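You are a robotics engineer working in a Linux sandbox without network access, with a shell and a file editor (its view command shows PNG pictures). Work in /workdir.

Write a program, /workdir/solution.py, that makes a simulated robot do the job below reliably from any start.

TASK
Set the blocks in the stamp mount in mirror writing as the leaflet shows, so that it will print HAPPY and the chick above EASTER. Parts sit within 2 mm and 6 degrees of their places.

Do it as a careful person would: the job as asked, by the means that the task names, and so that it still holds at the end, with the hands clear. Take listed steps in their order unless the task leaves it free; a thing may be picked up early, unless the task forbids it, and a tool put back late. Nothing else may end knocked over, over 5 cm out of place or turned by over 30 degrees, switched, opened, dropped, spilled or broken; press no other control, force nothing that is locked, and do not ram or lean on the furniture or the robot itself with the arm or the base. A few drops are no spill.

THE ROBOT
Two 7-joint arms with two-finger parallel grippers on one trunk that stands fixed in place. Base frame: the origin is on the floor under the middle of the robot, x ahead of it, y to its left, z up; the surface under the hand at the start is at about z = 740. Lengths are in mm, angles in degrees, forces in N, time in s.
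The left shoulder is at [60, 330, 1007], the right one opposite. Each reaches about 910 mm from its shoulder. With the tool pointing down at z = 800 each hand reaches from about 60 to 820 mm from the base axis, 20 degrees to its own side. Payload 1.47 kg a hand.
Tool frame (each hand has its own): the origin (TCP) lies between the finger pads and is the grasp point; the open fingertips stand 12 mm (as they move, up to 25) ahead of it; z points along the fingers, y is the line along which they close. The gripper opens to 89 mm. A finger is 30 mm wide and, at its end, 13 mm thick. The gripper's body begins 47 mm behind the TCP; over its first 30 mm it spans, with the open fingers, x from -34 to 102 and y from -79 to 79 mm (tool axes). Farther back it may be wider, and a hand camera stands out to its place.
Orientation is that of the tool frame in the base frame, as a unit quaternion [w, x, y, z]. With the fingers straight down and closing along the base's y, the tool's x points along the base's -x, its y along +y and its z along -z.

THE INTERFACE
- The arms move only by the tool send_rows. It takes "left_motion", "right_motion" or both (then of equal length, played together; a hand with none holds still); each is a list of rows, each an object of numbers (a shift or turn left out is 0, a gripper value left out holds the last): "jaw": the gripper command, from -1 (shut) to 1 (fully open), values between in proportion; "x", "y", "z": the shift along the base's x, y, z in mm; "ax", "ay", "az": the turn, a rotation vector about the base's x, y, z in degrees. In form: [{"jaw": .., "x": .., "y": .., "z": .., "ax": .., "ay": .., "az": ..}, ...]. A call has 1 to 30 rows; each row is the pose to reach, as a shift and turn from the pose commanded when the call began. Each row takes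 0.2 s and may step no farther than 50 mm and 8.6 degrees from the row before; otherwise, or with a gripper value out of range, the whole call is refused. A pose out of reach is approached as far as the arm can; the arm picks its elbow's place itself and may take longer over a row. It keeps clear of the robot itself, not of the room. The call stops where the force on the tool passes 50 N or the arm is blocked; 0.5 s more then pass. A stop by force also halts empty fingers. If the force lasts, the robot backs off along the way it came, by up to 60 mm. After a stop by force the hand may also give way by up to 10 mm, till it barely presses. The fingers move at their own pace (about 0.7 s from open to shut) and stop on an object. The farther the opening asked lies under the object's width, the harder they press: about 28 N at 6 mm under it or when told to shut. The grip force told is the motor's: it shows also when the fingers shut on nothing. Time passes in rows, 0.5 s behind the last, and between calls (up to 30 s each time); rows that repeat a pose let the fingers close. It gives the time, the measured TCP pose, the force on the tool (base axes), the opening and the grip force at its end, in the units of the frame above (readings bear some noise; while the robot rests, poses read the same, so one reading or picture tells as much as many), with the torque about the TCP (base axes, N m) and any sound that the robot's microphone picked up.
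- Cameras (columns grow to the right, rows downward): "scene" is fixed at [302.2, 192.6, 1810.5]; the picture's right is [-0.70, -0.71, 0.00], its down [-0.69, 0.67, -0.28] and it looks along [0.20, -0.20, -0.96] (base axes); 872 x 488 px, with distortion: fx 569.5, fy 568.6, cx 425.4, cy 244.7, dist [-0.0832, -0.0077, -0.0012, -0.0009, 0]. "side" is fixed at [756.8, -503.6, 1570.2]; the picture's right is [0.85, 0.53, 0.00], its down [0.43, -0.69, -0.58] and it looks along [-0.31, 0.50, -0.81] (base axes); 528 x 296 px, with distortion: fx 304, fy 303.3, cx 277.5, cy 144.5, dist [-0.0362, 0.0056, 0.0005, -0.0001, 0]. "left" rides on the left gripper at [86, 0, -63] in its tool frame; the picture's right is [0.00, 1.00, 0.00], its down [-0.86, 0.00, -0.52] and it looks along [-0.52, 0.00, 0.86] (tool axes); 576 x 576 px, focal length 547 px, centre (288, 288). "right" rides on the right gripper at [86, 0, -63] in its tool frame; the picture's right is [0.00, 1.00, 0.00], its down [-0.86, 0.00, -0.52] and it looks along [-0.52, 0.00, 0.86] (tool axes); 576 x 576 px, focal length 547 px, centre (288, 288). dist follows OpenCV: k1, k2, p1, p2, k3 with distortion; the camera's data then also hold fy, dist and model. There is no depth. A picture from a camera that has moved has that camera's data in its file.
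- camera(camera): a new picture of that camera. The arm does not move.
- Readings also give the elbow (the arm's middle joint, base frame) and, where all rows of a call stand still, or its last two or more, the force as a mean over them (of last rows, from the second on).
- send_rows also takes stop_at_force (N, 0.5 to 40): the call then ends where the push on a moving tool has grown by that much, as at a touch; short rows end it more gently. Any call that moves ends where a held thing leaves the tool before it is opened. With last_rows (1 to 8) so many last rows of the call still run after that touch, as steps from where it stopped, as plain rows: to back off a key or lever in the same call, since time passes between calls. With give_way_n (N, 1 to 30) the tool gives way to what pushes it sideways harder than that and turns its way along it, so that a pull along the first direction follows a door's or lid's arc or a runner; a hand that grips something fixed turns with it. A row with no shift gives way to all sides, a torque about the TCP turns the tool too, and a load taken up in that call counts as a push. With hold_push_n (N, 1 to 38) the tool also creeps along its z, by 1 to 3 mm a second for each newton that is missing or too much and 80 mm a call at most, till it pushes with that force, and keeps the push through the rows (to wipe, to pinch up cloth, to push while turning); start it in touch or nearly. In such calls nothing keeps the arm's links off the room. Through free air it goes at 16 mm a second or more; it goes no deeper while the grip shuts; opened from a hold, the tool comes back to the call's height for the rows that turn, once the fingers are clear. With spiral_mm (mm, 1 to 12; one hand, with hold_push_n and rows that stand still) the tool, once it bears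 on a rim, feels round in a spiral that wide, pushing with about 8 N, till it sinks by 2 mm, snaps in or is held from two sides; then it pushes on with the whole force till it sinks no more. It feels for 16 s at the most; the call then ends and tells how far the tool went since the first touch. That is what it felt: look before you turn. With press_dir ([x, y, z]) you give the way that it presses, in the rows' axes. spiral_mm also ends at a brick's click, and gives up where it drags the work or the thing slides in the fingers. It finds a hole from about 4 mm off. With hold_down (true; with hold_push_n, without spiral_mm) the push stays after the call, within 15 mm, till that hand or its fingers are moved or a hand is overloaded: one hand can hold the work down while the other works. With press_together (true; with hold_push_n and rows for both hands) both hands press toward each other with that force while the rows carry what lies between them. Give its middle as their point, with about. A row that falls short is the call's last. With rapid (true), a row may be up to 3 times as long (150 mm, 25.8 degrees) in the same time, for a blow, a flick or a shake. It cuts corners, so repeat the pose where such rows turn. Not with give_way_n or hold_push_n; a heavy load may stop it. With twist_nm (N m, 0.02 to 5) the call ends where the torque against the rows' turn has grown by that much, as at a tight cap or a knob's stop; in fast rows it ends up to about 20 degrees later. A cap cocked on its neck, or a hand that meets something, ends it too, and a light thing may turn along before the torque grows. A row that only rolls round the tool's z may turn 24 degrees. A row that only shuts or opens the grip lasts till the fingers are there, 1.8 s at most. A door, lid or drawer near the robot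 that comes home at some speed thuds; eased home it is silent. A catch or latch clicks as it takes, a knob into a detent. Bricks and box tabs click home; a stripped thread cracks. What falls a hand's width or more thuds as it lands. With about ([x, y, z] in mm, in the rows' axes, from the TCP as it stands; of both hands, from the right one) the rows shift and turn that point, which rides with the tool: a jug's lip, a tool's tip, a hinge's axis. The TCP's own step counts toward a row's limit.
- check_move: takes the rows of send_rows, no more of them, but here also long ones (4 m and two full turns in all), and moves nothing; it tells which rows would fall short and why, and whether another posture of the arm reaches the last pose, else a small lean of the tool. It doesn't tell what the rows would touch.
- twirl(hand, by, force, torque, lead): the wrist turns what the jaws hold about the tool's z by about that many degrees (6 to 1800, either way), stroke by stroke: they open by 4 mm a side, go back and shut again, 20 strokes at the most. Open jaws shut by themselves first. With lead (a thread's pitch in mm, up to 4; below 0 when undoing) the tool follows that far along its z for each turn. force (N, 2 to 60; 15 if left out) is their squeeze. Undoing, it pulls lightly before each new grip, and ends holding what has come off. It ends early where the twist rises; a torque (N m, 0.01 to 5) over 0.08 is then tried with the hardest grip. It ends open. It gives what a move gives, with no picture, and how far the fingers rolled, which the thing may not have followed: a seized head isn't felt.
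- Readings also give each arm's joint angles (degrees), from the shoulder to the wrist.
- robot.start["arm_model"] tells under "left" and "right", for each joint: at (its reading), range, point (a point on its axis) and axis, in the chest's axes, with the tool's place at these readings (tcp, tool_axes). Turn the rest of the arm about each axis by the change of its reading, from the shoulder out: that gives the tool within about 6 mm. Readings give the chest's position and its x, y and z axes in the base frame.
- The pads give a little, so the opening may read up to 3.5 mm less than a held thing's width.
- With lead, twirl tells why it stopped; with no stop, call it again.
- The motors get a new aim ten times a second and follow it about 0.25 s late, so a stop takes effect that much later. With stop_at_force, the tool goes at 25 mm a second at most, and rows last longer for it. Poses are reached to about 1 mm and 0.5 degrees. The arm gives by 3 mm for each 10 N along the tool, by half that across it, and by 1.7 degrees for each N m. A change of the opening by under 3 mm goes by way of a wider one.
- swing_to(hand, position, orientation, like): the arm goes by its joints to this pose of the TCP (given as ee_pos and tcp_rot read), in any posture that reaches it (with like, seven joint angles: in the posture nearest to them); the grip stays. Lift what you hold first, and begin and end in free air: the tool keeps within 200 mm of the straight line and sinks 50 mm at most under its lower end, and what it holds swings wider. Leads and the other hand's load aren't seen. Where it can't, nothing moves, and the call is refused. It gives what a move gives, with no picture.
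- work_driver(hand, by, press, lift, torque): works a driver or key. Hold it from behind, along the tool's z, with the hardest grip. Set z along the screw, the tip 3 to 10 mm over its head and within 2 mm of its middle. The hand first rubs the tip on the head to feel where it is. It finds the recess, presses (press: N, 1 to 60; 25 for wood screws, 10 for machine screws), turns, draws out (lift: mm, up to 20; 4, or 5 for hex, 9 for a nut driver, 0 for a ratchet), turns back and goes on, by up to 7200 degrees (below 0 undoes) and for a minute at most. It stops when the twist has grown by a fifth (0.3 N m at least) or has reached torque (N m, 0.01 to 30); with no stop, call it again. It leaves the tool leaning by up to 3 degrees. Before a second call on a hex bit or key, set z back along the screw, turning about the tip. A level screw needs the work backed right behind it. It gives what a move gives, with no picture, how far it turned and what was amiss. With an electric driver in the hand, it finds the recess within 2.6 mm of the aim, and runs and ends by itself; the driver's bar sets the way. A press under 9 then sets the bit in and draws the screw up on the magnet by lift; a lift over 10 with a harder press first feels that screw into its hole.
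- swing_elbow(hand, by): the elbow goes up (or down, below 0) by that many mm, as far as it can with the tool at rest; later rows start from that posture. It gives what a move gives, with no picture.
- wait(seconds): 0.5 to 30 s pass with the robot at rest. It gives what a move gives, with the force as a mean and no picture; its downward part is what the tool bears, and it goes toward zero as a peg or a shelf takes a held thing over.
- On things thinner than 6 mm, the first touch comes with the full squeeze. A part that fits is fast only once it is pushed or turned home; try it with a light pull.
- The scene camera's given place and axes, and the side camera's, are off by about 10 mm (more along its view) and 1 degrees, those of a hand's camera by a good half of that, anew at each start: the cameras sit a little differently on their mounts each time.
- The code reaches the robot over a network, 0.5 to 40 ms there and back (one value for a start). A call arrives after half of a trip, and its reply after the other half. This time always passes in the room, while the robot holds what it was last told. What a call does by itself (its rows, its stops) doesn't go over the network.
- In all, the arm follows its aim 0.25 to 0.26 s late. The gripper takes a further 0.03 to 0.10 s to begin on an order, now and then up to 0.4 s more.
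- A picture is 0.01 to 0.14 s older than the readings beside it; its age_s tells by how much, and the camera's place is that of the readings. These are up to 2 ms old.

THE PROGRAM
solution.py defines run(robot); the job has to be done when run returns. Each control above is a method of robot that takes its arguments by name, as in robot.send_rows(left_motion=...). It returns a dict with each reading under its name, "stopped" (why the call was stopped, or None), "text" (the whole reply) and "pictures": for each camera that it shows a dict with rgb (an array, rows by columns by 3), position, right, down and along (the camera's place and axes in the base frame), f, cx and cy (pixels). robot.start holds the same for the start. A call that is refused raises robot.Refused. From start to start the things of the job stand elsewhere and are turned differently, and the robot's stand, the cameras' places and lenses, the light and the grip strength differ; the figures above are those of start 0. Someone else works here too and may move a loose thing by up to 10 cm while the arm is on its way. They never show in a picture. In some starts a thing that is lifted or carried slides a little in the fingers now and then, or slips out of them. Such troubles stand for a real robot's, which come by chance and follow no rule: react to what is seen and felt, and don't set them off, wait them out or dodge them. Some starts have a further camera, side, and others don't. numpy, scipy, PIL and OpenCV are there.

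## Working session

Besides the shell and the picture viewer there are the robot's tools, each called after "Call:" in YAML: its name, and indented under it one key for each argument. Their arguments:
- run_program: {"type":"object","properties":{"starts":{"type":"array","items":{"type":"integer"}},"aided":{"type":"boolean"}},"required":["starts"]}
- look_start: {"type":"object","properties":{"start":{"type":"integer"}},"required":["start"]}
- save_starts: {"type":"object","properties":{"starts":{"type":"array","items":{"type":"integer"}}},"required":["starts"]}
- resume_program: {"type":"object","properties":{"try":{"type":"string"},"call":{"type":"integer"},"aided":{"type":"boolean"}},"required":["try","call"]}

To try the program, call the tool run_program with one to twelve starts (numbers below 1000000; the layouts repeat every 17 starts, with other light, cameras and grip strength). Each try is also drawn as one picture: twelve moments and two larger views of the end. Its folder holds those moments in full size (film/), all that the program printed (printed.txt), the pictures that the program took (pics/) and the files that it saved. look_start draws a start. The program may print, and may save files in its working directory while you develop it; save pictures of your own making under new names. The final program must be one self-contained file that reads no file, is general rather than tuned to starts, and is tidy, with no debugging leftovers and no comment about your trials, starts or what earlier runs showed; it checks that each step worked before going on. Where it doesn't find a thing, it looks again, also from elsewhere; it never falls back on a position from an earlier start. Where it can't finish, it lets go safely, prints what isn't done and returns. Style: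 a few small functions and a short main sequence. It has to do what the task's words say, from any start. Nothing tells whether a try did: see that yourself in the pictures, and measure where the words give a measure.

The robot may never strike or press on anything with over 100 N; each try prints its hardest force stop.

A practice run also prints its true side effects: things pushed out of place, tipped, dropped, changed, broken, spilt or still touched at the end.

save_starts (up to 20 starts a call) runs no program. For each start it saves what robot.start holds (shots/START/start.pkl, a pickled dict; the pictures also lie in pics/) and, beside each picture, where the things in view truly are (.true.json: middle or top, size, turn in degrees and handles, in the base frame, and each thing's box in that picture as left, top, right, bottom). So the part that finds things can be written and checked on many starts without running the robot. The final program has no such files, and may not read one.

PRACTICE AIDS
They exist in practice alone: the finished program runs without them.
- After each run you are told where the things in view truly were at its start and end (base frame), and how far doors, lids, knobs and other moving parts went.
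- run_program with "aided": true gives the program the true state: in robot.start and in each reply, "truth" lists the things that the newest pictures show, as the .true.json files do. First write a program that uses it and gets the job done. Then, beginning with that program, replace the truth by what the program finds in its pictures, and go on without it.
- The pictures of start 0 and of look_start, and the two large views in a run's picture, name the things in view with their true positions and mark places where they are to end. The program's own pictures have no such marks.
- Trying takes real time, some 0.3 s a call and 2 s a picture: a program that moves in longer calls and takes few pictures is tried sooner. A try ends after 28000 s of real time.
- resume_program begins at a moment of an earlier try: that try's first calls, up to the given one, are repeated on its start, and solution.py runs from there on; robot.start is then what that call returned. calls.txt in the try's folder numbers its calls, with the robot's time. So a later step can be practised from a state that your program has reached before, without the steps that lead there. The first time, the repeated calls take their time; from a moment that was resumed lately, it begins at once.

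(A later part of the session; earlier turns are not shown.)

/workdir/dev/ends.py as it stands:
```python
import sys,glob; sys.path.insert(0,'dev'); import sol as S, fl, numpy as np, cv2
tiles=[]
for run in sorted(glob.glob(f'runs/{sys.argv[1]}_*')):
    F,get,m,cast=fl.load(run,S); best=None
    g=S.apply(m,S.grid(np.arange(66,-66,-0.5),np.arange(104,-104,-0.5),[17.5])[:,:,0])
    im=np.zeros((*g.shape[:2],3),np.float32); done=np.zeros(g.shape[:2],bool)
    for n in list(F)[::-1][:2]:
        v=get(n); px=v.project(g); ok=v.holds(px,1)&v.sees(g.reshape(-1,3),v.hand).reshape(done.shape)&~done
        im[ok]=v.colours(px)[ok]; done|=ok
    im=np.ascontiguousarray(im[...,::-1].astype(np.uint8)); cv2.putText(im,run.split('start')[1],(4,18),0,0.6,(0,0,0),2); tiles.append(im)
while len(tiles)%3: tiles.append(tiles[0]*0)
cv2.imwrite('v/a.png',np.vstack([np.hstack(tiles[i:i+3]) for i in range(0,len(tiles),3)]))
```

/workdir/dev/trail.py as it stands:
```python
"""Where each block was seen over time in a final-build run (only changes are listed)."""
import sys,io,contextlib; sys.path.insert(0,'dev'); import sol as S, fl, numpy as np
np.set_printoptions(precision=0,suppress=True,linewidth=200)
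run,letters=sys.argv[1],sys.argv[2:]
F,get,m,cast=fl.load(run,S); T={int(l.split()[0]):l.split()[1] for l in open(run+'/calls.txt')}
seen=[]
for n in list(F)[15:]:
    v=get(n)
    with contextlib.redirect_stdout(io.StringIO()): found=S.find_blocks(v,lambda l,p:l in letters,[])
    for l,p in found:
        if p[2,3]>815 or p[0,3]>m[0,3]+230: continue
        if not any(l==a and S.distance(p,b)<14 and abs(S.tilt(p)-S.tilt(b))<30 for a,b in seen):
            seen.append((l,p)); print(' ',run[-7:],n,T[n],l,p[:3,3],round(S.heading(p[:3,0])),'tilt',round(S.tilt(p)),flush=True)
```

Call:
run_program:
  starts: [61,62,63,64,65,66,170000,340001,510003,680004,850005,4257]

```text
start 61: the program ran to its end; ended at 499 s after 368 calls; force stops 0; side effects: none; picture: runs/027_start61/film.png
truly, at the start (base frame, mm): letter block middle [368.0, 19.0, 764.0], turned 16.0 degrees; letter block middle [392.0, 103.0, 764.0], turned -130.0 degrees; letter block middle [591.0, -331.0, 764.0], turned -1.0 degrees; letter block middle [626.0, 41.0, 764.0], turned -120.0 degrees; letter block middle [383.0, -311.0, 764.0], turned -156.0 degrees; chick picture block middle [393.0, -51.0, 764.0], turned 11.0 degrees; letter block middle [516.0, -424.0, 764.0], turned 141.0 degrees; letter block middle [427.0, 228.0, 764.0], turned 162.0 degrees; letter block middle [688.0, -307.0, 764.0], turned -29.0 degrees; letter block middle [367.0, 247.0, 764.0], turned -40.0 degrees; letter block middle [531.0, -205.0, 764.0], turned -63.0 degrees; letter block middle [507.0, 259.0, 764.0], turned -57.0 degrees; stamp mount middle [500.0, -75.0, 767.0], turned -90.0 degrees; stamp parts board middle [530.0, -75.0, 748.0], turned -90.0 degrees
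truly, at the end (base frame, mm): letter block middle [528.0, -142.0, 789.0], turned 90.0 degrees; letter block middle [476.0, -115.0, 789.0], turned -90.0 degrees; letter block middle [528.0, -88.0, 789.0], turned -90.0 degrees; letter block middle [527.0, -61.0, 789.0], turned -90.0 degrees; letter block middle [528.0, -35.0, 789.0], turned -90.0 degrees; chick picture block middle [527.0, -7.0, 789.0], turned -89.0 degrees; letter block middle [476.0, -142.0, 789.0], turned -90.0 degrees; letter block middle [528.0, -115.0, 789.0], turned -89.0 degrees; letter block middle [475.0, -88.0, 789.0], turned 90.0 degrees; letter block middle [475.0, -62.0, 789.0], turned -90.0 degrees; letter block middle [476.0, -35.0, 789.0], turned -90.0 degrees; letter block middle [475.0, -7.0, 789.0], turned -90.0 degrees; blue t-shirt middle [461.0, -788.0, 763.0]
All twelve blocks are set.

start 62: the program ran to its end; ended at 560 s after 382 calls; force stops 0; side effects: none; picture: runs/027_start62/film.png
truly, at the start (base frame, mm): letter block middle [721.0, -300.0, 764.0], turned -11.0 degrees; letter block middle [428.0, 283.0, 764.0], turned 102.0 degrees; letter block middle [432.0, 1.0, 764.0], turned -54.0 degrees; letter block middle [621.0, 287.0, 764.0], turned 151.0 degrees; letter block middle [463.0, -127.0, 764.0], turned 169.0 degrees; chick picture block middle [705.0, 303.0, 764.0], turned 37.0 degrees; letter block middle [601.0, -297.0, 764.0], turned -4.0 degrees; letter block middle [603.0, 142.0, 764.0], turned 160.0 degrees; letter block middle [572.0, -232.0, 764.0], turned -99.0 degrees; letter block middle [494.0, 152.0, 764.0], turned 84.0 degrees; letter block middle [433.0, -285.0, 764.0], turned -27.0 degrees; letter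 block middle [418.0, 104.0, 764.0], turned 113.0 degrees; stamp mount middle [550.0, -25.0, 767.0], turned -90.0 degrees; stamp parts board middle [580.0, -25.0, 748.0], turned -90.0 degrees
truly, at the end (base frame, mm): letter block middle [577.0, -93.0, 789.0], turned -90.0 degrees; letter block middle [577.0, -65.0, 789.0], turned -89.0 degrees; letter block middle [577.0, -38.0, 789.0], turned -90.0 degrees; letter block middle [577.0, -12.0, 789.0], turned -90.0 degrees; letter block middle [577.0, 16.0, 789.0], turned -90.0 degrees; chick picture block middle [577.0, 43.0, 789.0], turned -90.0 degrees; letter block middle [525.0, -92.0, 789.0], turned -89.0 degrees; letter block middle [525.0, -65.0, 789.0], turned -90.0 degrees; letter block middle [525.0, -38.0, 789.0], turned 90.0 degrees; letter block middle [525.0, -11.0, 789.0], turned -89.0 degrees; letter block middle [525.0, 15.0, 789.0], turned -90.0 degrees; letter block middle [525.0, 42.0, 789.0], turned -90.0 degrees; blue t-shirt middle [511.0, -738.0, 763.0]
Trying again, as P slipped out of the fingers.
All twelve blocks are set.

start 63: the program ran to its end; ended at 587 s after 385 calls; force stops 0; side effects: none; picture: runs/027_start63/film.png
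truly, at the start (base frame, mm): letter block middle [598.0, 100.0, 764.0], turned -121.0 degrees; letter block middle [660.0, 281.0, 764.0], turned 145.0 degrees; letter block middle [716.0, -113.0, 764.0], turned -60.0 degrees; letter block middle [554.0, 280.0, 764.0], turned -179.0 degrees; letter block middle [704.0, -338.0, 764.0], turned 42.0 degrees; chick picture block middle [609.0, 212.0, 764.0], turned -19.0 degrees; letter block middle [522.0, -284.0, 764.0], turned 118.0 degrees; letter block middle [532.0, -151.0, 764.0], turned 71.0 degrees; letter block middle [661.0, -141.0, 764.0], turned -44.0 degrees; letter block middle [465.0, 162.0, 764.0], turned -71.0 degrees; letter block middle [656.0, -219.0, 764.0], turned 7.0 degrees; letter block middle [691.0, -3.0, 764.0], turned -114.0 degrees; blue t-shirt middle [511.0, -738.0, 763.0]; stamp mount middle [550.0, -25.0, 767.0], turned -90.0 degrees; stamp parts board middle [580.0, -25.0, 748.0], turned -90.0 degrees
truly, at the end (base frame, mm): letter block middle [577.0, -92.0, 789.0], turned 90.0 degrees; letter block middle [525.0, -65.0, 789.0], turned -90.0 degrees; letter block middle [577.0, -11.0, 789.0], turned -90.0 degrees; letter block middle [577.0, -38.0, 789.0], turned -90.0 degrees; letter block middle [576.0, 16.0, 789.0], turned -90.0 degrees; chick picture block middle [577.0, 43.0, 789.0], turned -90.0 degrees; letter block middle [525.0, -92.0, 789.0], turned -90.0 degrees; letter block middle [577.0, -64.0, 789.0], turned -90.0 degrees; letter block middle [525.0, -39.0, 789.0], turned 90.0 degrees; letter block middle [524.0, -11.0, 789.0], turned -90.0 degrees; letter block middle [525.0, 16.0, 789.0], turned -90.0 degrees; letter block middle [524.0, 43.0, 789.0],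 turned -90.0 degrees; blue t-shirt middle [511.0, -738.0, 763.0]
Trying again, as E is not between the fingers.
All twelve blocks are set.

start 64: the program ran to its end; ended at 507 s after 368 calls; force stops 0; side effects: none; picture: runs/027_start64/film.png
truly, at the start (base frame, mm): letter block middle [328.0, -6.0, 764.0], turned 159.0 degrees; letter block middle [584.0, 376.0, 764.0], turned -39.0 degrees; letter block middle [384.0, -51.0, 764.0], turned -1.0 degrees; letter block middle [625.0, 285.0, 764.0], turned -71.0 degrees; letter block middle [338.0, 250.0, 764.0], turned 131.0 degrees; chick picture block middle [324.0, 99.0, 764.0], turned -9.0 degrees; letter block middle [608.0, 124.0, 764.0], turned -29.0 degrees; letter block middle [543.0, 131.0, 764.0], turned 34.0 degrees; letter block middle [616.0, -62.0, 764.0], turned -169.0 degrees; letter block middle [325.0, 345.0, 764.0], turned -80.0 degrees; letter block middle [542.0, -44.0, 764.0], turned -59.0 degrees; letter block middle [539.0, 303.0, 764.0], turned 77.0 degrees; stamp mount middle [450.0, 75.0, 767.0], turned -90.0 degrees; stamp parts board middle [480.0, 75.0, 748.0], turned -90.0 degrees; stamp leaflet middle [819.0, -12.0, 873.0], turned -92.0 degrees
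truly, at the end (base frame, mm): letter block middle [478.0, 7.0, 789.0], turned -90.0 degrees; letter block middle [477.0, 34.0, 789.0], turned -90.0 degrees; letter block middle [477.0, 88.0, 789.0], turned -90.0 degrees; letter block middle [477.0, 61.0, 789.0], turned -90.0 degrees; letter block middle [477.0, 115.0, 789.0], turned -90.0 degrees; chick picture block middle [477.0, 143.0, 789.0], turned -90.0 degrees; letter block middle [425.0, 7.0, 789.0], turned -89.0 degrees; letter block middle [425.0, 34.0, 789.0], turned -90.0 degrees; letter block middle [425.0, 61.0, 789.0], turned -90.0 degrees; letter block middle [425.0, 88.0, 789.0], turned -90.0 degrees; letter block middle [425.0, 115.0, 789.0], turned -89.0 degrees; letter block middle [425.0, 142.0, 789.0], turned -90.0 degrees; blue t-shirt middle [411.0, -638.0, 763.0]; checked napkin middle [615.0, -601.0, 755.0]
Trying again, as the fingers met something on the way to S.
All twelve blocks are set.

start 65: the program ran to its end; ended at 541 s after 376 calls; force stops 0; side effects: none; picture: runs/027_start65/film.png
truly, at the start (base frame, mm): letter block middle [620.0, -129.0, 764.0], turned 87.0 degrees; letter block middle [586.0, 45.0, 764.0], turned 107.0 degrees; letter block middle [366.0, -424.0, 764.0], turned -156.0 degrees; letter block middle [572.0, 88.0, 764.0], turned -119.0 degrees; letter block middle [361.0, -258.0, 764.0], turned -97.0 degrees; chick picture block middle [398.0, -113.0, 764.0], turned -115.0 degrees; letter block middle [671.0, -432.0, 764.0], turned -155.0 degrees; letter block middle [414.0, 4.0, 764.0], turned 40.0 degrees; letter block middle [617.0, -434.0, 764.0], turned 60.0 degrees; letter block middle [627.0, 92.0, 764.0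], turned -4.0 degrees; letter block middle [667.0, -346.0, 764.0], turned 69.0 degrees; letter block middle [682.0, 126.0, 764.0], turned 13.0 degrees; stamp mount middle [500.0, -125.0, 767.0], turned -90.0 degrees; stamp parts board middle [530.0, -125.0, 748.0], turned -90.0 degrees
truly, at the end (base frame, mm): letter block middle [528.0, -192.0, 789.0], turned -90.0 degrees; letter block middle [528.0, -165.0, 789.0], turned -90.0 degrees; letter block middle [528.0, -138.0, 789.0], turned -90.0 degrees; letter block middle [528.0, -111.0, 789.0], turned -90.0 degrees; letter block middle [528.0, -84.0, 789.0], turned -90.0 degrees; chick picture block middle [529.0, -57.0, 789.0], turned -90.0 degrees; letter block middle [476.0, -191.0, 789.0], turned -90.0 degrees; letter block middle [476.0, -165.0, 789.0], turned -91.0 degrees; letter block middle [476.0, -138.0, 789.0], turned -90.0 degrees; letter block middle [476.0, -111.0, 789.0], turned -90.0 degrees; letter block middle [476.0, -84.0, 789.0], turned -90.0 degrees; letter block middle [476.0, -56.0, 789.0], turned -90.0 degrees; stamp mount middle [501.0, -124.0, 767.0], turned -90.0 degrees
Trying again, as P slipped out of the fingers.
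All twelve blocks are set.

start 66: the program ran to its end; ended at 492 s after 357 calls; force stops 0; side effects: none; picture: runs/027_start66/film.png
truly, at the start (base frame, mm): letter block middle [579.0, -160.0, 764.0], turned 97.0 degrees; letter block middle [472.0, 229.0, 764.0], turned 172.0 degrees; letter block middle [340.0, -22.0, 764.0], turned -95.0 degrees; letter block middle [333.0, 21.0, 764.0], turned 115.0 degrees; letter block middle [532.0, -408.0, 764.0], turned -99.0 degrees; chick picture block middle [600.0, -215.0, 764.0], turned -2.0 degrees; letter block middle [584.0, -366.0, 764.0], turned -42.0 degrees; letter block middle [332.0, -112.0, 764.0], turned 131.0 degrees; letter block middle [431.0, -392.0, 764.0], turned -108.0 degrees; letter block middle [342.0, 202.0, 764.0], turned 150.0 degrees; letter block middle [445.0, -281.0, 764.0], turned -10.0 degrees; letter block middle [592.0, 152.0, 764.0], turned 180.0 degrees; stamp mount middle [450.0, -75.0, 767.0], turned -90.0 degrees; stamp parts board middle [480.0, -75.0, 748.0], turned -90.0 degrees; stamp leaflet middle [827.0, -21.0, 873.0], turned -92.0 degrees
truly, at the end (base frame, mm): letter block middle [477.0, -142.0, 789.0], turned -90.0 degrees; letter block middle [425.0, -115.0, 789.0], turned -90.0 degrees; letter block middle [477.0, -88.0, 789.0], turned -90.0 degrees; letter block middle [477.0, -61.0, 789.0], turned -90.0 degrees; letter block middle [478.0, -35.0, 789.0], turned -90.0 degrees; chick picture block middle [478.0, -8.0, 789.0], turned -90.0 degrees; letter block middle [426.0, -142.0, 789.0], turned -90.0 degrees; letter block middle [477.0, -115.0, 789.0], turned -90.0 degrees; letter block middle [425.0, -88.0, 789.0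], turned 90.0 degrees; letter block middle [425.0, -61.0, 789.0], turned -90.0 degrees; letter block middle [425.0, -35.0, 789.0], turned -90.0 degrees; letter block middle [425.0, -8.0, 789.0], turned -89.0 degrees; blue t-shirt middle [411.0, -788.0, 763.0]
Trying again, as P slipped out of the fingers.
All twelve blocks are set.

start 170000: the program ran to its end; ended at 533 s after 381 calls; force stops 0; side effects: none; picture: runs/027_start170000/film.png
truly, at the start (base frame, mm): letter block middle [649.0, 40.0, 764.0], turned 15.0 degrees; letter block middle [651.0, 197.0, 764.0], turned -146.0 degrees; letter block middle [382.0, 21.0, 764.0], turned 82.0 degrees; letter block middle [603.0, 363.0, 764.0], turned -49.0 degrees; letter block middle [601.0, 39.0, 764.0], turned -28.0 degrees; chick picture block middle [540.0, -102.0, 764.0], turned -92.0 degrees; letter block middle [346.0, -100.0, 756.0], turned 169.0 degrees; letter block middle [501.0, 224.0, 764.0], turned -60.0 degrees; letter block middle [618.0, -172.0, 764.0], turned 17.0 degrees; letter block middle [394.0, 68.0, 764.0], turned 51.0 degrees; letter block middle [665.0, -297.0, 764.0], turned 117.0 degrees; letter block middle [692.0, 216.0, 764.0], turned -4.0 degrees; stamp mount middle [500.0, 25.0, 767.0], turned -90.0 degrees; stamp parts board middle [530.0, 25.0, 748.0], turned -90.0 degrees; stamp leaflet middle [837.0, -69.0, 873.0], turned -93.0 degrees
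truly, at the end (base frame, mm): letter block middle [526.0, -43.0, 789.0], turned -90.0 degrees; letter block middle [475.0, -16.0, 789.0], turned -90.0 degrees; letter block middle [527.0, 38.0, 789.0], turned -90.0 degrees; letter block middle [527.0, 11.0, 789.0], turned -90.0 degrees; letter block middle [527.0, 65.0, 789.0], turned -89.0 degrees; chick picture block middle [527.0, 92.0, 789.0], turned -91.0 degrees; letter block middle [475.0, 65.0, 789.0], turned -91.0 degrees; letter block middle [527.0, -16.0, 789.0], turned -90.0 degrees; letter block middle [474.0, 11.0, 789.0], turned -90.0 degrees; letter block middle [475.0, 38.0, 789.0], turned -90.0 degrees; letter block middle [474.0, -43.0, 789.0], turned -90.0 degrees; letter block middle [475.0, 92.0, 789.0], turned -90.0 degrees; blue t-shirt middle [460.0, -688.0, 763.0]
Trying again, as T slipped out of the fingers.
All twelve blocks are set.

start 340001: the program ran to its end; ended at 485 s after 348 calls; force stops 0; side effects: none; picture: runs/027_start340001/film.png
truly, at the start (base frame, mm): letter block middle [598.0, -83.0, 764.0], turned -63.0 degrees; letter block middle [414.0, 387.0, 764.0], turned -168.0 degrees; letter block middle [403.0, 0.0, 764.0], turned 166.0 degrees; letter block middle [634.0, 157.0, 764.0], turned -21.0 degrees; letter block middle [593.0, -23.0, 764.0], turned 12.0 degrees; chick picture block middle [616.0, 26.0, 764.0], turned -166.0 degrees; letter block middle [368.0, 80.0, 764.0], turned 12.0 degrees; letter block middle [471.0, 345.0, 764.0], turned 86.0 degrees; letter block middle [409.0, -82.0, 764.0], turned -95.0 degrees; letter block middle [550.0, 330.0, 764.0], turned -76.0 degrees; letter block middle [463.0, -117.0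, 764.0], turned -137.0 degrees; letter block middle [438.0, 296.0, 764.0], turned 109.0 degrees; stamp mount middle [500.0, 75.0, 767.0], turned -90.0 degrees; stamp parts board middle [530.0, 75.0, 748.0], turned -90.0 degrees; stamp leaflet middle [833.0, -18.0, 873.0], turned -86.0 degrees
truly, at the end (base frame, mm): letter block middle [528.0, 8.0, 789.0], turned 90.0 degrees; letter block middle [476.0, 35.0, 789.0], turned -89.0 degrees; letter block middle [528.0, 89.0, 789.0], turned -89.0 degrees; letter block middle [528.0, 62.0, 789.0], turned -90.0 degrees; letter block middle [528.0, 115.0, 789.0], turned -90.0 degrees; chick picture block middle [528.0, 142.0, 789.0], turned -91.0 degrees; letter block middle [476.0, 116.0, 789.0], turned -90.0 degrees; letter block middle [528.0, 35.0, 789.0], turned -90.0 degrees; letter block middle [476.0, 61.0, 789.0], turned 91.0 degrees; letter block middle [476.0, 88.0, 789.0], turned -90.0 degrees; letter block middle [476.0, 8.0, 789.0], turned -90.0 degrees; letter block middle [476.0, 142.0, 789.0], turned -90.0 degrees; blue t-shirt middle [461.0, -638.0, 763.0]; checked napkin middle [665.0, -601.0, 755.0]
All twelve blocks are set.

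start 510003: the program ran to its end; ended at 482 s after 347 calls; force stops 0; side effects: none; picture: runs/027_start510003/film.png
truly, at the start (base frame, mm): letter block middle [572.0, 137.0, 764.0], turned -127.0 degrees; letter block middle [351.0, 300.0, 764.0], turned -171.0 degrees; letter block middle [454.0, -206.0, 764.0], turned -74.0 degrees; letter block middle [554.0, 360.0, 764.0], turned 73.0 degrees; letter block middle [264.0, 62.0, 764.0], turned 129.0 degrees; chick picture block middle [361.0, 397.0, 764.0], turned -1.0 degrees; letter block middle [379.0, -226.0, 764.0], turned -175.0 degrees; letter block middle [291.0, 241.0, 764.0], turned -44.0 degrees; letter block middle [261.0, -57.0, 764.0], turned -50.0 degrees; letter block middle [473.0, 410.0, 764.0], turned -105.0 degrees; letter block middle [249.0, -1.0, 760.0], turned -133.0 degrees; letter block middle [243.0, 353.0, 756.0], turned -180.0 degrees; stamp mount middle [400.0, 75.0, 767.0], turned -90.0 degrees; stamp parts board middle [430.0, 75.0, 748.0], turned -90.0 degrees
truly, at the end (base frame, mm): letter block middle [427.0, 8.0, 789.0], turned 90.0 degrees; letter block middle [427.0, 34.0, 789.0], turned -91.0 degrees; letter block middle [427.0, 89.0, 789.0], turned -91.0 degrees; letter block middle [427.0, 61.0, 789.0], turned -90.0 degrees; letter block middle [427.0, 116.0, 789.0], turned -91.0 degrees; chick picture block middle [427.0, 143.0, 789.0], turned -90.0 degrees; letter block middle [375.0, 8.0, 789.0], turned -90.0 degrees; letter block middle [375.0, 34.0, 789.0], turned -91.0 degrees; letter block middle [375.0, 62.0, 789.0], turned -90.0 degrees; letter block middle [375.0, 89.0, 789.0], turned -90.0 degrees; letter block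 middle [375.0, 116.0, 789.0], turned -90.0 degrees; letter block middle [375.0, 143.0, 789.0], turned -90.0 degrees; blue t-shirt middle [361.0, -638.0, 763.0]; checked napkin middle [565.0, -601.0, 755.0]; stamp mount middle [400.0, 75.0, 767.0], turned -90.0 degrees
All twelve blocks are set.

start 680004: the program ran to its end; ended at 520 s after 382 calls; force stops 0; side effects: none; picture: runs/027_start680004/film.png
truly, at the start (base frame, mm): letter block middle [457.0, -362.0, 764.0], turned 24.0 degrees; letter block middle [561.0, 67.0, 764.0], turned -26.0 degrees; letter block middle [533.0, -34.0, 764.0], turned 53.0 degrees; letter block middle [271.0, 239.0, 764.0], turned -124.0 degrees; letter block middle [278.0, -268.0, 764.0], turned -128.0 degrees; chick picture block middle [472.0, 297.0, 764.0], turned -18.0 degrees; letter block middle [507.0, -344.0, 764.0], turned -7.0 degrees; letter block middle [351.0, 178.0, 764.0], turned -36.0 degrees; letter block middle [516.0, -204.0, 764.0], turned -79.0 degrees; letter block middle [505.0, -92.0, 764.0], turned 145.0 degrees; letter block middle [573.0, -106.0, 764.0], turned 46.0 degrees; letter block middle [374.0, 300.0, 764.0], turned -41.0 degrees; stamp mount middle [400.0, -25.0, 767.0], turned -90.0 degrees; stamp parts board middle [430.0, -25.0, 748.0], turned -90.0 degrees; stamp leaflet middle [756.0, -127.0, 873.0], turned -93.0 degrees
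truly, at the end (base frame, mm): letter block middle [427.0, -92.0, 789.0], turned 90.0 degrees; letter block middle [427.0, -66.0, 789.0], turned -90.0 degrees; letter block middle [428.0, -12.0, 789.0], turned -90.0 degrees; letter block middle [427.0, -39.0, 789.0], turned -90.0 degrees; letter block middle [427.0, 15.0, 789.0], turned -90.0 degrees; chick picture block middle [428.0, 42.0, 789.0], turned -90.0 degrees; letter block middle [375.0, -92.0, 789.0], turned -90.0 degrees; letter block middle [375.0, -65.0, 789.0], turned -90.0 degrees; letter block middle [376.0, -39.0, 789.0], turned 89.0 degrees; letter block middle [376.0, -11.0, 789.0], turned -90.0 degrees; letter block middle [375.0, 16.0, 789.0], turned -90.0 degrees; letter block middle [376.0, 42.0, 789.0], turned -90.0 degrees; blue t-shirt middle [361.0, -738.0, 763.0]; checked napkin middle [565.0, -701.0, 755.0]
Trying again, as the fingers met something on the way to A.
Trying again, as A slipped out of the fingers.
All twelve blocks are set.

start 850005: the program ran to its end; ended at 498 s after 361 calls; force stops 0; side effects: none; picture: runs/027_start850005/film.png
truly, at the start (base frame, mm): letter block middle [471.0, -326.0, 764.0], turned -87.0 degrees; letter block middle [583.0, 89.0, 764.0], turned -6.0 degrees; letter block middle [575.0, -81.0, 764.0], turned 79.0 degrees; letter block middle [269.0, -11.0, 764.0], turned -178.0 degrees; letter block middle [480.0, -285.0, 764.0], turned -22.0 degrees; chick picture block middle [566.0, -167.0, 764.0], turned 51.0 degrees; letter block middle [541.0, -337.0, 764.0], turned 123.0 degrees; letter block middle [369.0, 108.0, 764.0], turned 120.0 degrees; letter block middle [585.0, -260.0, 764.0], turned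 -165.0 degrees; letter block middle [440.0, 320.0, 764.0], turned 3.0 degrees; letter block middle [508.0, -134.0, 764.0], turned 152.0 degrees; letter block middle [262.0, 303.0, 764.0], turned 176.0 degrees; stamp mount middle [400.0, -25.0, 767.0], turned -90.0 degrees; stamp parts board middle [430.0, -25.0, 748.0], turned -90.0 degrees
truly, at the end (base frame, mm): letter block middle [427.0, -93.0, 789.0], turned 90.0 degrees; letter block middle [427.0, -66.0, 789.0], turned -89.0 degrees; letter block middle [427.0, -39.0, 789.0], turned -90.0 degrees; letter block middle [427.0, -12.0, 789.0], turned -91.0 degrees; letter block middle [427.0, 15.0, 789.0], turned -89.0 degrees; chick picture block middle [427.0, 42.0, 789.0], turned -90.0 degrees; letter block middle [375.0, -92.0, 789.0], turned -90.0 degrees; letter block middle [375.0, -66.0, 789.0], turned -90.0 degrees; letter block middle [375.0, -39.0, 789.0], turned 90.0 degrees; letter block middle [375.0, -12.0, 789.0], turned -90.0 degrees; letter block middle [375.0, 15.0, 789.0], turned -90.0 degrees; letter block middle [375.0, 43.0, 789.0], turned -90.0 degrees; blue t-shirt middle [361.0, -738.0, 763.0]; checked napkin middle [565.0, -701.0, 755.0]
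Trying again, as T slipped out of the fingers.
All twelve blocks are set.

start 4257: the program ran to its end; ended at 531 s after 377 calls; force stops 0; side effects: none; picture: runs/027_start4257/film.png
truly, at the start (base frame, mm): letter block middle [549.0, -363.0, 764.0], turned -167.0 degrees; letter block middle [501.0, -137.0, 764.0], turned 135.0 degrees; letter block middle [466.0, -223.0, 764.0], turned 1.0 degrees; letter block middle [471.0, 269.0, 764.0], turned 11.0 degrees; letter block middle [271.0, 54.0, 764.0], turned -103.0 degrees; chick picture block middle [503.0, 3.0, 764.0], turned -50.0 degrees; letter block middle [592.0, -11.0, 764.0], turned -151.0 degrees; letter block middle [503.0, 214.0, 764.0], turned 51.0 degrees; letter block middle [487.0, -308.0, 764.0], turned 3.0 degrees; letter block middle [557.0, 126.0, 764.0], turned 162.0 degrees; letter block middle [371.0, -354.0, 764.0], turned 36.0 degrees; letter block middle [620.0, 80.0, 756.0], turned 81.0 degrees; stamp mount middle [400.0, -75.0, 767.0], turned -90.0 degrees; stamp parts board middle [430.0, -75.0, 748.0], turned -90.0 degrees; stamp leaflet middle [752.0, -20.0, 873.0], turned -88.0 degrees
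truly, at the end (base frame, mm): letter block middle [428.0, -142.0, 789.0], turned 90.0 degrees; letter block middle [428.0, -116.0, 789.0], turned -89.0 degrees; letter block middle [428.0, -88.0, 789.0], turned -90.0 degrees; letter block middle [427.0, -62.0, 789.0], turned -89.0 degrees; letter block middle [428.0, -35.0, 789.0], turned -90.0 degrees; chick picture block middle [427.0, -8.0, 789.0], turned -90.0 degrees; letter block middle [375.0, -34.0, 789.0], turned -90.0 degrees; letter block middle [375.0, -116.0, 789.0], turned -90.0 degrees; letter block middle [376.0, -88.0, 789.0], turned -89.0 degrees; letter block middle [376.0, -62.0, 789.0], turned -90.0 degrees; letter block middle [376.0, -143.0, 789.0], turned -89.0 degrees; letter block middle [375.0, -8.0, 789.0], turned -89.0 degrees; blue t-shirt middle [361.0, -788.0, 763.0]; stamp mount middle [401.0, -75.0, 767.0], turned -90.0 degrees
Trying again, as S slipped out of the fingers.
All twelve blocks are set.
```

```bash
cd /workdir && (python3 dev/trail.py runs/027_start64 S; python3 dev/trail.py runs/027_start680004 A; python3 dev/trail.py runs/027_start63 E; python3 dev/trail.py runs/027_start62 P;  python3 dev/trail.py runs/027_start4257 S; python3 dev/trail.py runs/026_start42 A) > v/t1.txt 2>&1 & (python3 dev/trail.py runs/027_start65 P; python3 dev/trail.py runs/027_start66 P; python3 dev/trail.py runs/027_start170000 T; python3 dev/trail.py runs/027_start850005 T; python3 dev/trail.py runs/026_start999999 H) > v/t2.txt 2>&1; wait; cat v/t1.txt v/t2.txt; python3 dev/ends.py 027; python3 -c "
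import cv2; im=cv2.imread('v/a.png'); cv2.imwrite('v/a.png',cv2.resize(im,None,fx=.7,fy=.7,interpolation=cv2.INTER_AREA))"; cmp solution.py dev/final_026.py && cmp solution.py runs/027_start4257/solution.py && echo same
```

```text
  start64 64 88.7 S [619. -62. 762.] -168 tilt 0
  start64 288 394.4 S [425.  61. 788.] -90 tilt 0
  t680004 57 81.3 A [352. 178. 760.] -36 tilt 0
  t680004 57 81.3 A [566.  65. 759.] -25 tilt 0
  t680004 137 184.2 A [426. -66. 789.] -90 tilt 0
  t680004 203 271.0 A [428. -83. 777.] -90 tilt 0
  t680004 278 373.0 A [374. -65. 788.] -90 tilt 0
  start63 66 99.0 E [ 656. -218.  762.] 7 tilt 0
  start63 66 99.0 E [ 521. -283.  763.] 118 tilt 0
  start63 229 343.3 E [ 494. -206.  763.] 112 tilt 0
  start63 251 369.6 E [526. -91. 787.] -90 tilt 0
  start63 349 522.2 E [526.  17. 787.] -90 tilt 0
  start62 57 77.2 P [432.   1. 762.] -54 tilt 0
  start62 57 77.2 P [622. 288. 763.] 151 tilt 0
  start62 127 176.3 P [603. 175. 763.] -168 tilt 0
  start62 148 200.2 P [577. -39. 788.] -90 tilt 0
  start62 164 222.5 P [590. 246. 762.] 150 tilt 0
  start62 182 244.1 P [575. -13. 788.] -90 tilt 0
  art4257 65 89.8 S [ 491. -308.  761.] -176 tilt 0
  art4257 284 395.7 S [375. -89. 787.] -89 tilt 0
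  start42 55 74.0 A [382. 170. 761.] -165 tilt 0
  start42 55 74.0 A [585. 327. 760.] -98 tilt 0
  start42 102 137.0 A [527. -15. 804.] -91 tilt 0
  start42 110 144.5 A [527. -15. 787.] -90 tilt 0
  start42 236 311.1 A [457. 220. 760.] -165 tilt 0
  start42 252 334.4 A [451. 265. 762.] -120 tilt 0
  start42 269 353.9 A [474. -15. 787.] -90 tilt 0
  start42 306 415.9 A [530. -27. 777.] -91 tilt 0
  start65 59 78.6 P [572.  89. 764.] -119 tilt 0
  start65 70 92.6 P [ 367. -425.  762.] -156 tilt 0
  start65 132 185.6 P [ 382. -399.  762.] -150 tilt 0
  start65 152 208.7 P [ 528. -139.  787.] -90 tilt 0
  start65 176 239.8 P [ 529. -111.  788.] -90 tilt 0
  start66 56 77.0 P [341. -23. 762.] -95 tilt 0
  start66 56 77.0 P [333.  21. 764.] 115 tilt 0
  start66 130 166.9 P [478. -88. 788.] -90 tilt 0
  start66 144 191.2 P [454. -47. 800.] -52 tilt 0
  start66 164 212.0 P [478. -61. 788.] -90 tilt 0
  t170000 55 74.1 T [393.  67. 764.] 51 tilt 0
  t170000 289 392.1 T [422.  75. 763.] 82 tilt 0
  t170000 305 417.0 T [421. 204. 762.] 60 tilt 0
  t170000 323 439.8 T [475.  36. 788.] -90 tilt 0
  t850005 58 76.1 T [440. 319. 762.] 3 tilt 0
  t850005 281 384.6 T [419. 203. 762.] -29 tilt 0
  t850005 301 407.7 T [375. -11. 788.] -90 tilt 0
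  t999999 66 91.0 H [ 438. -293.  762.] 86 tilt 0
  t999999 78 108.4 H [ 449. -261.  761.] 64 tilt 0
  t999999 143 189.9 H [528. -44. 787.] 90 tilt 0
same
```

View /workdir/v/a.png

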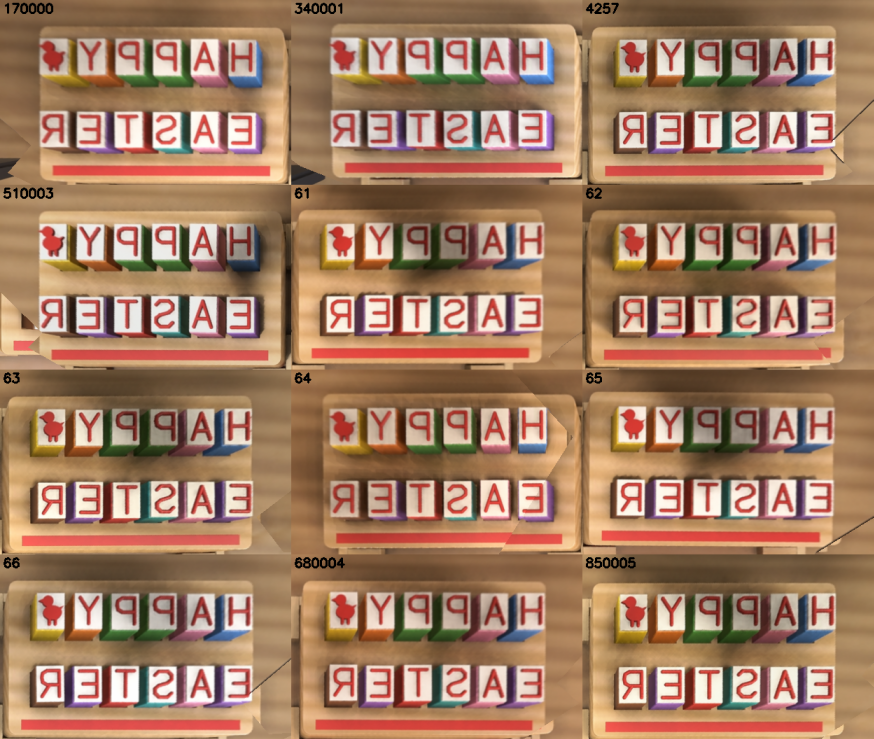

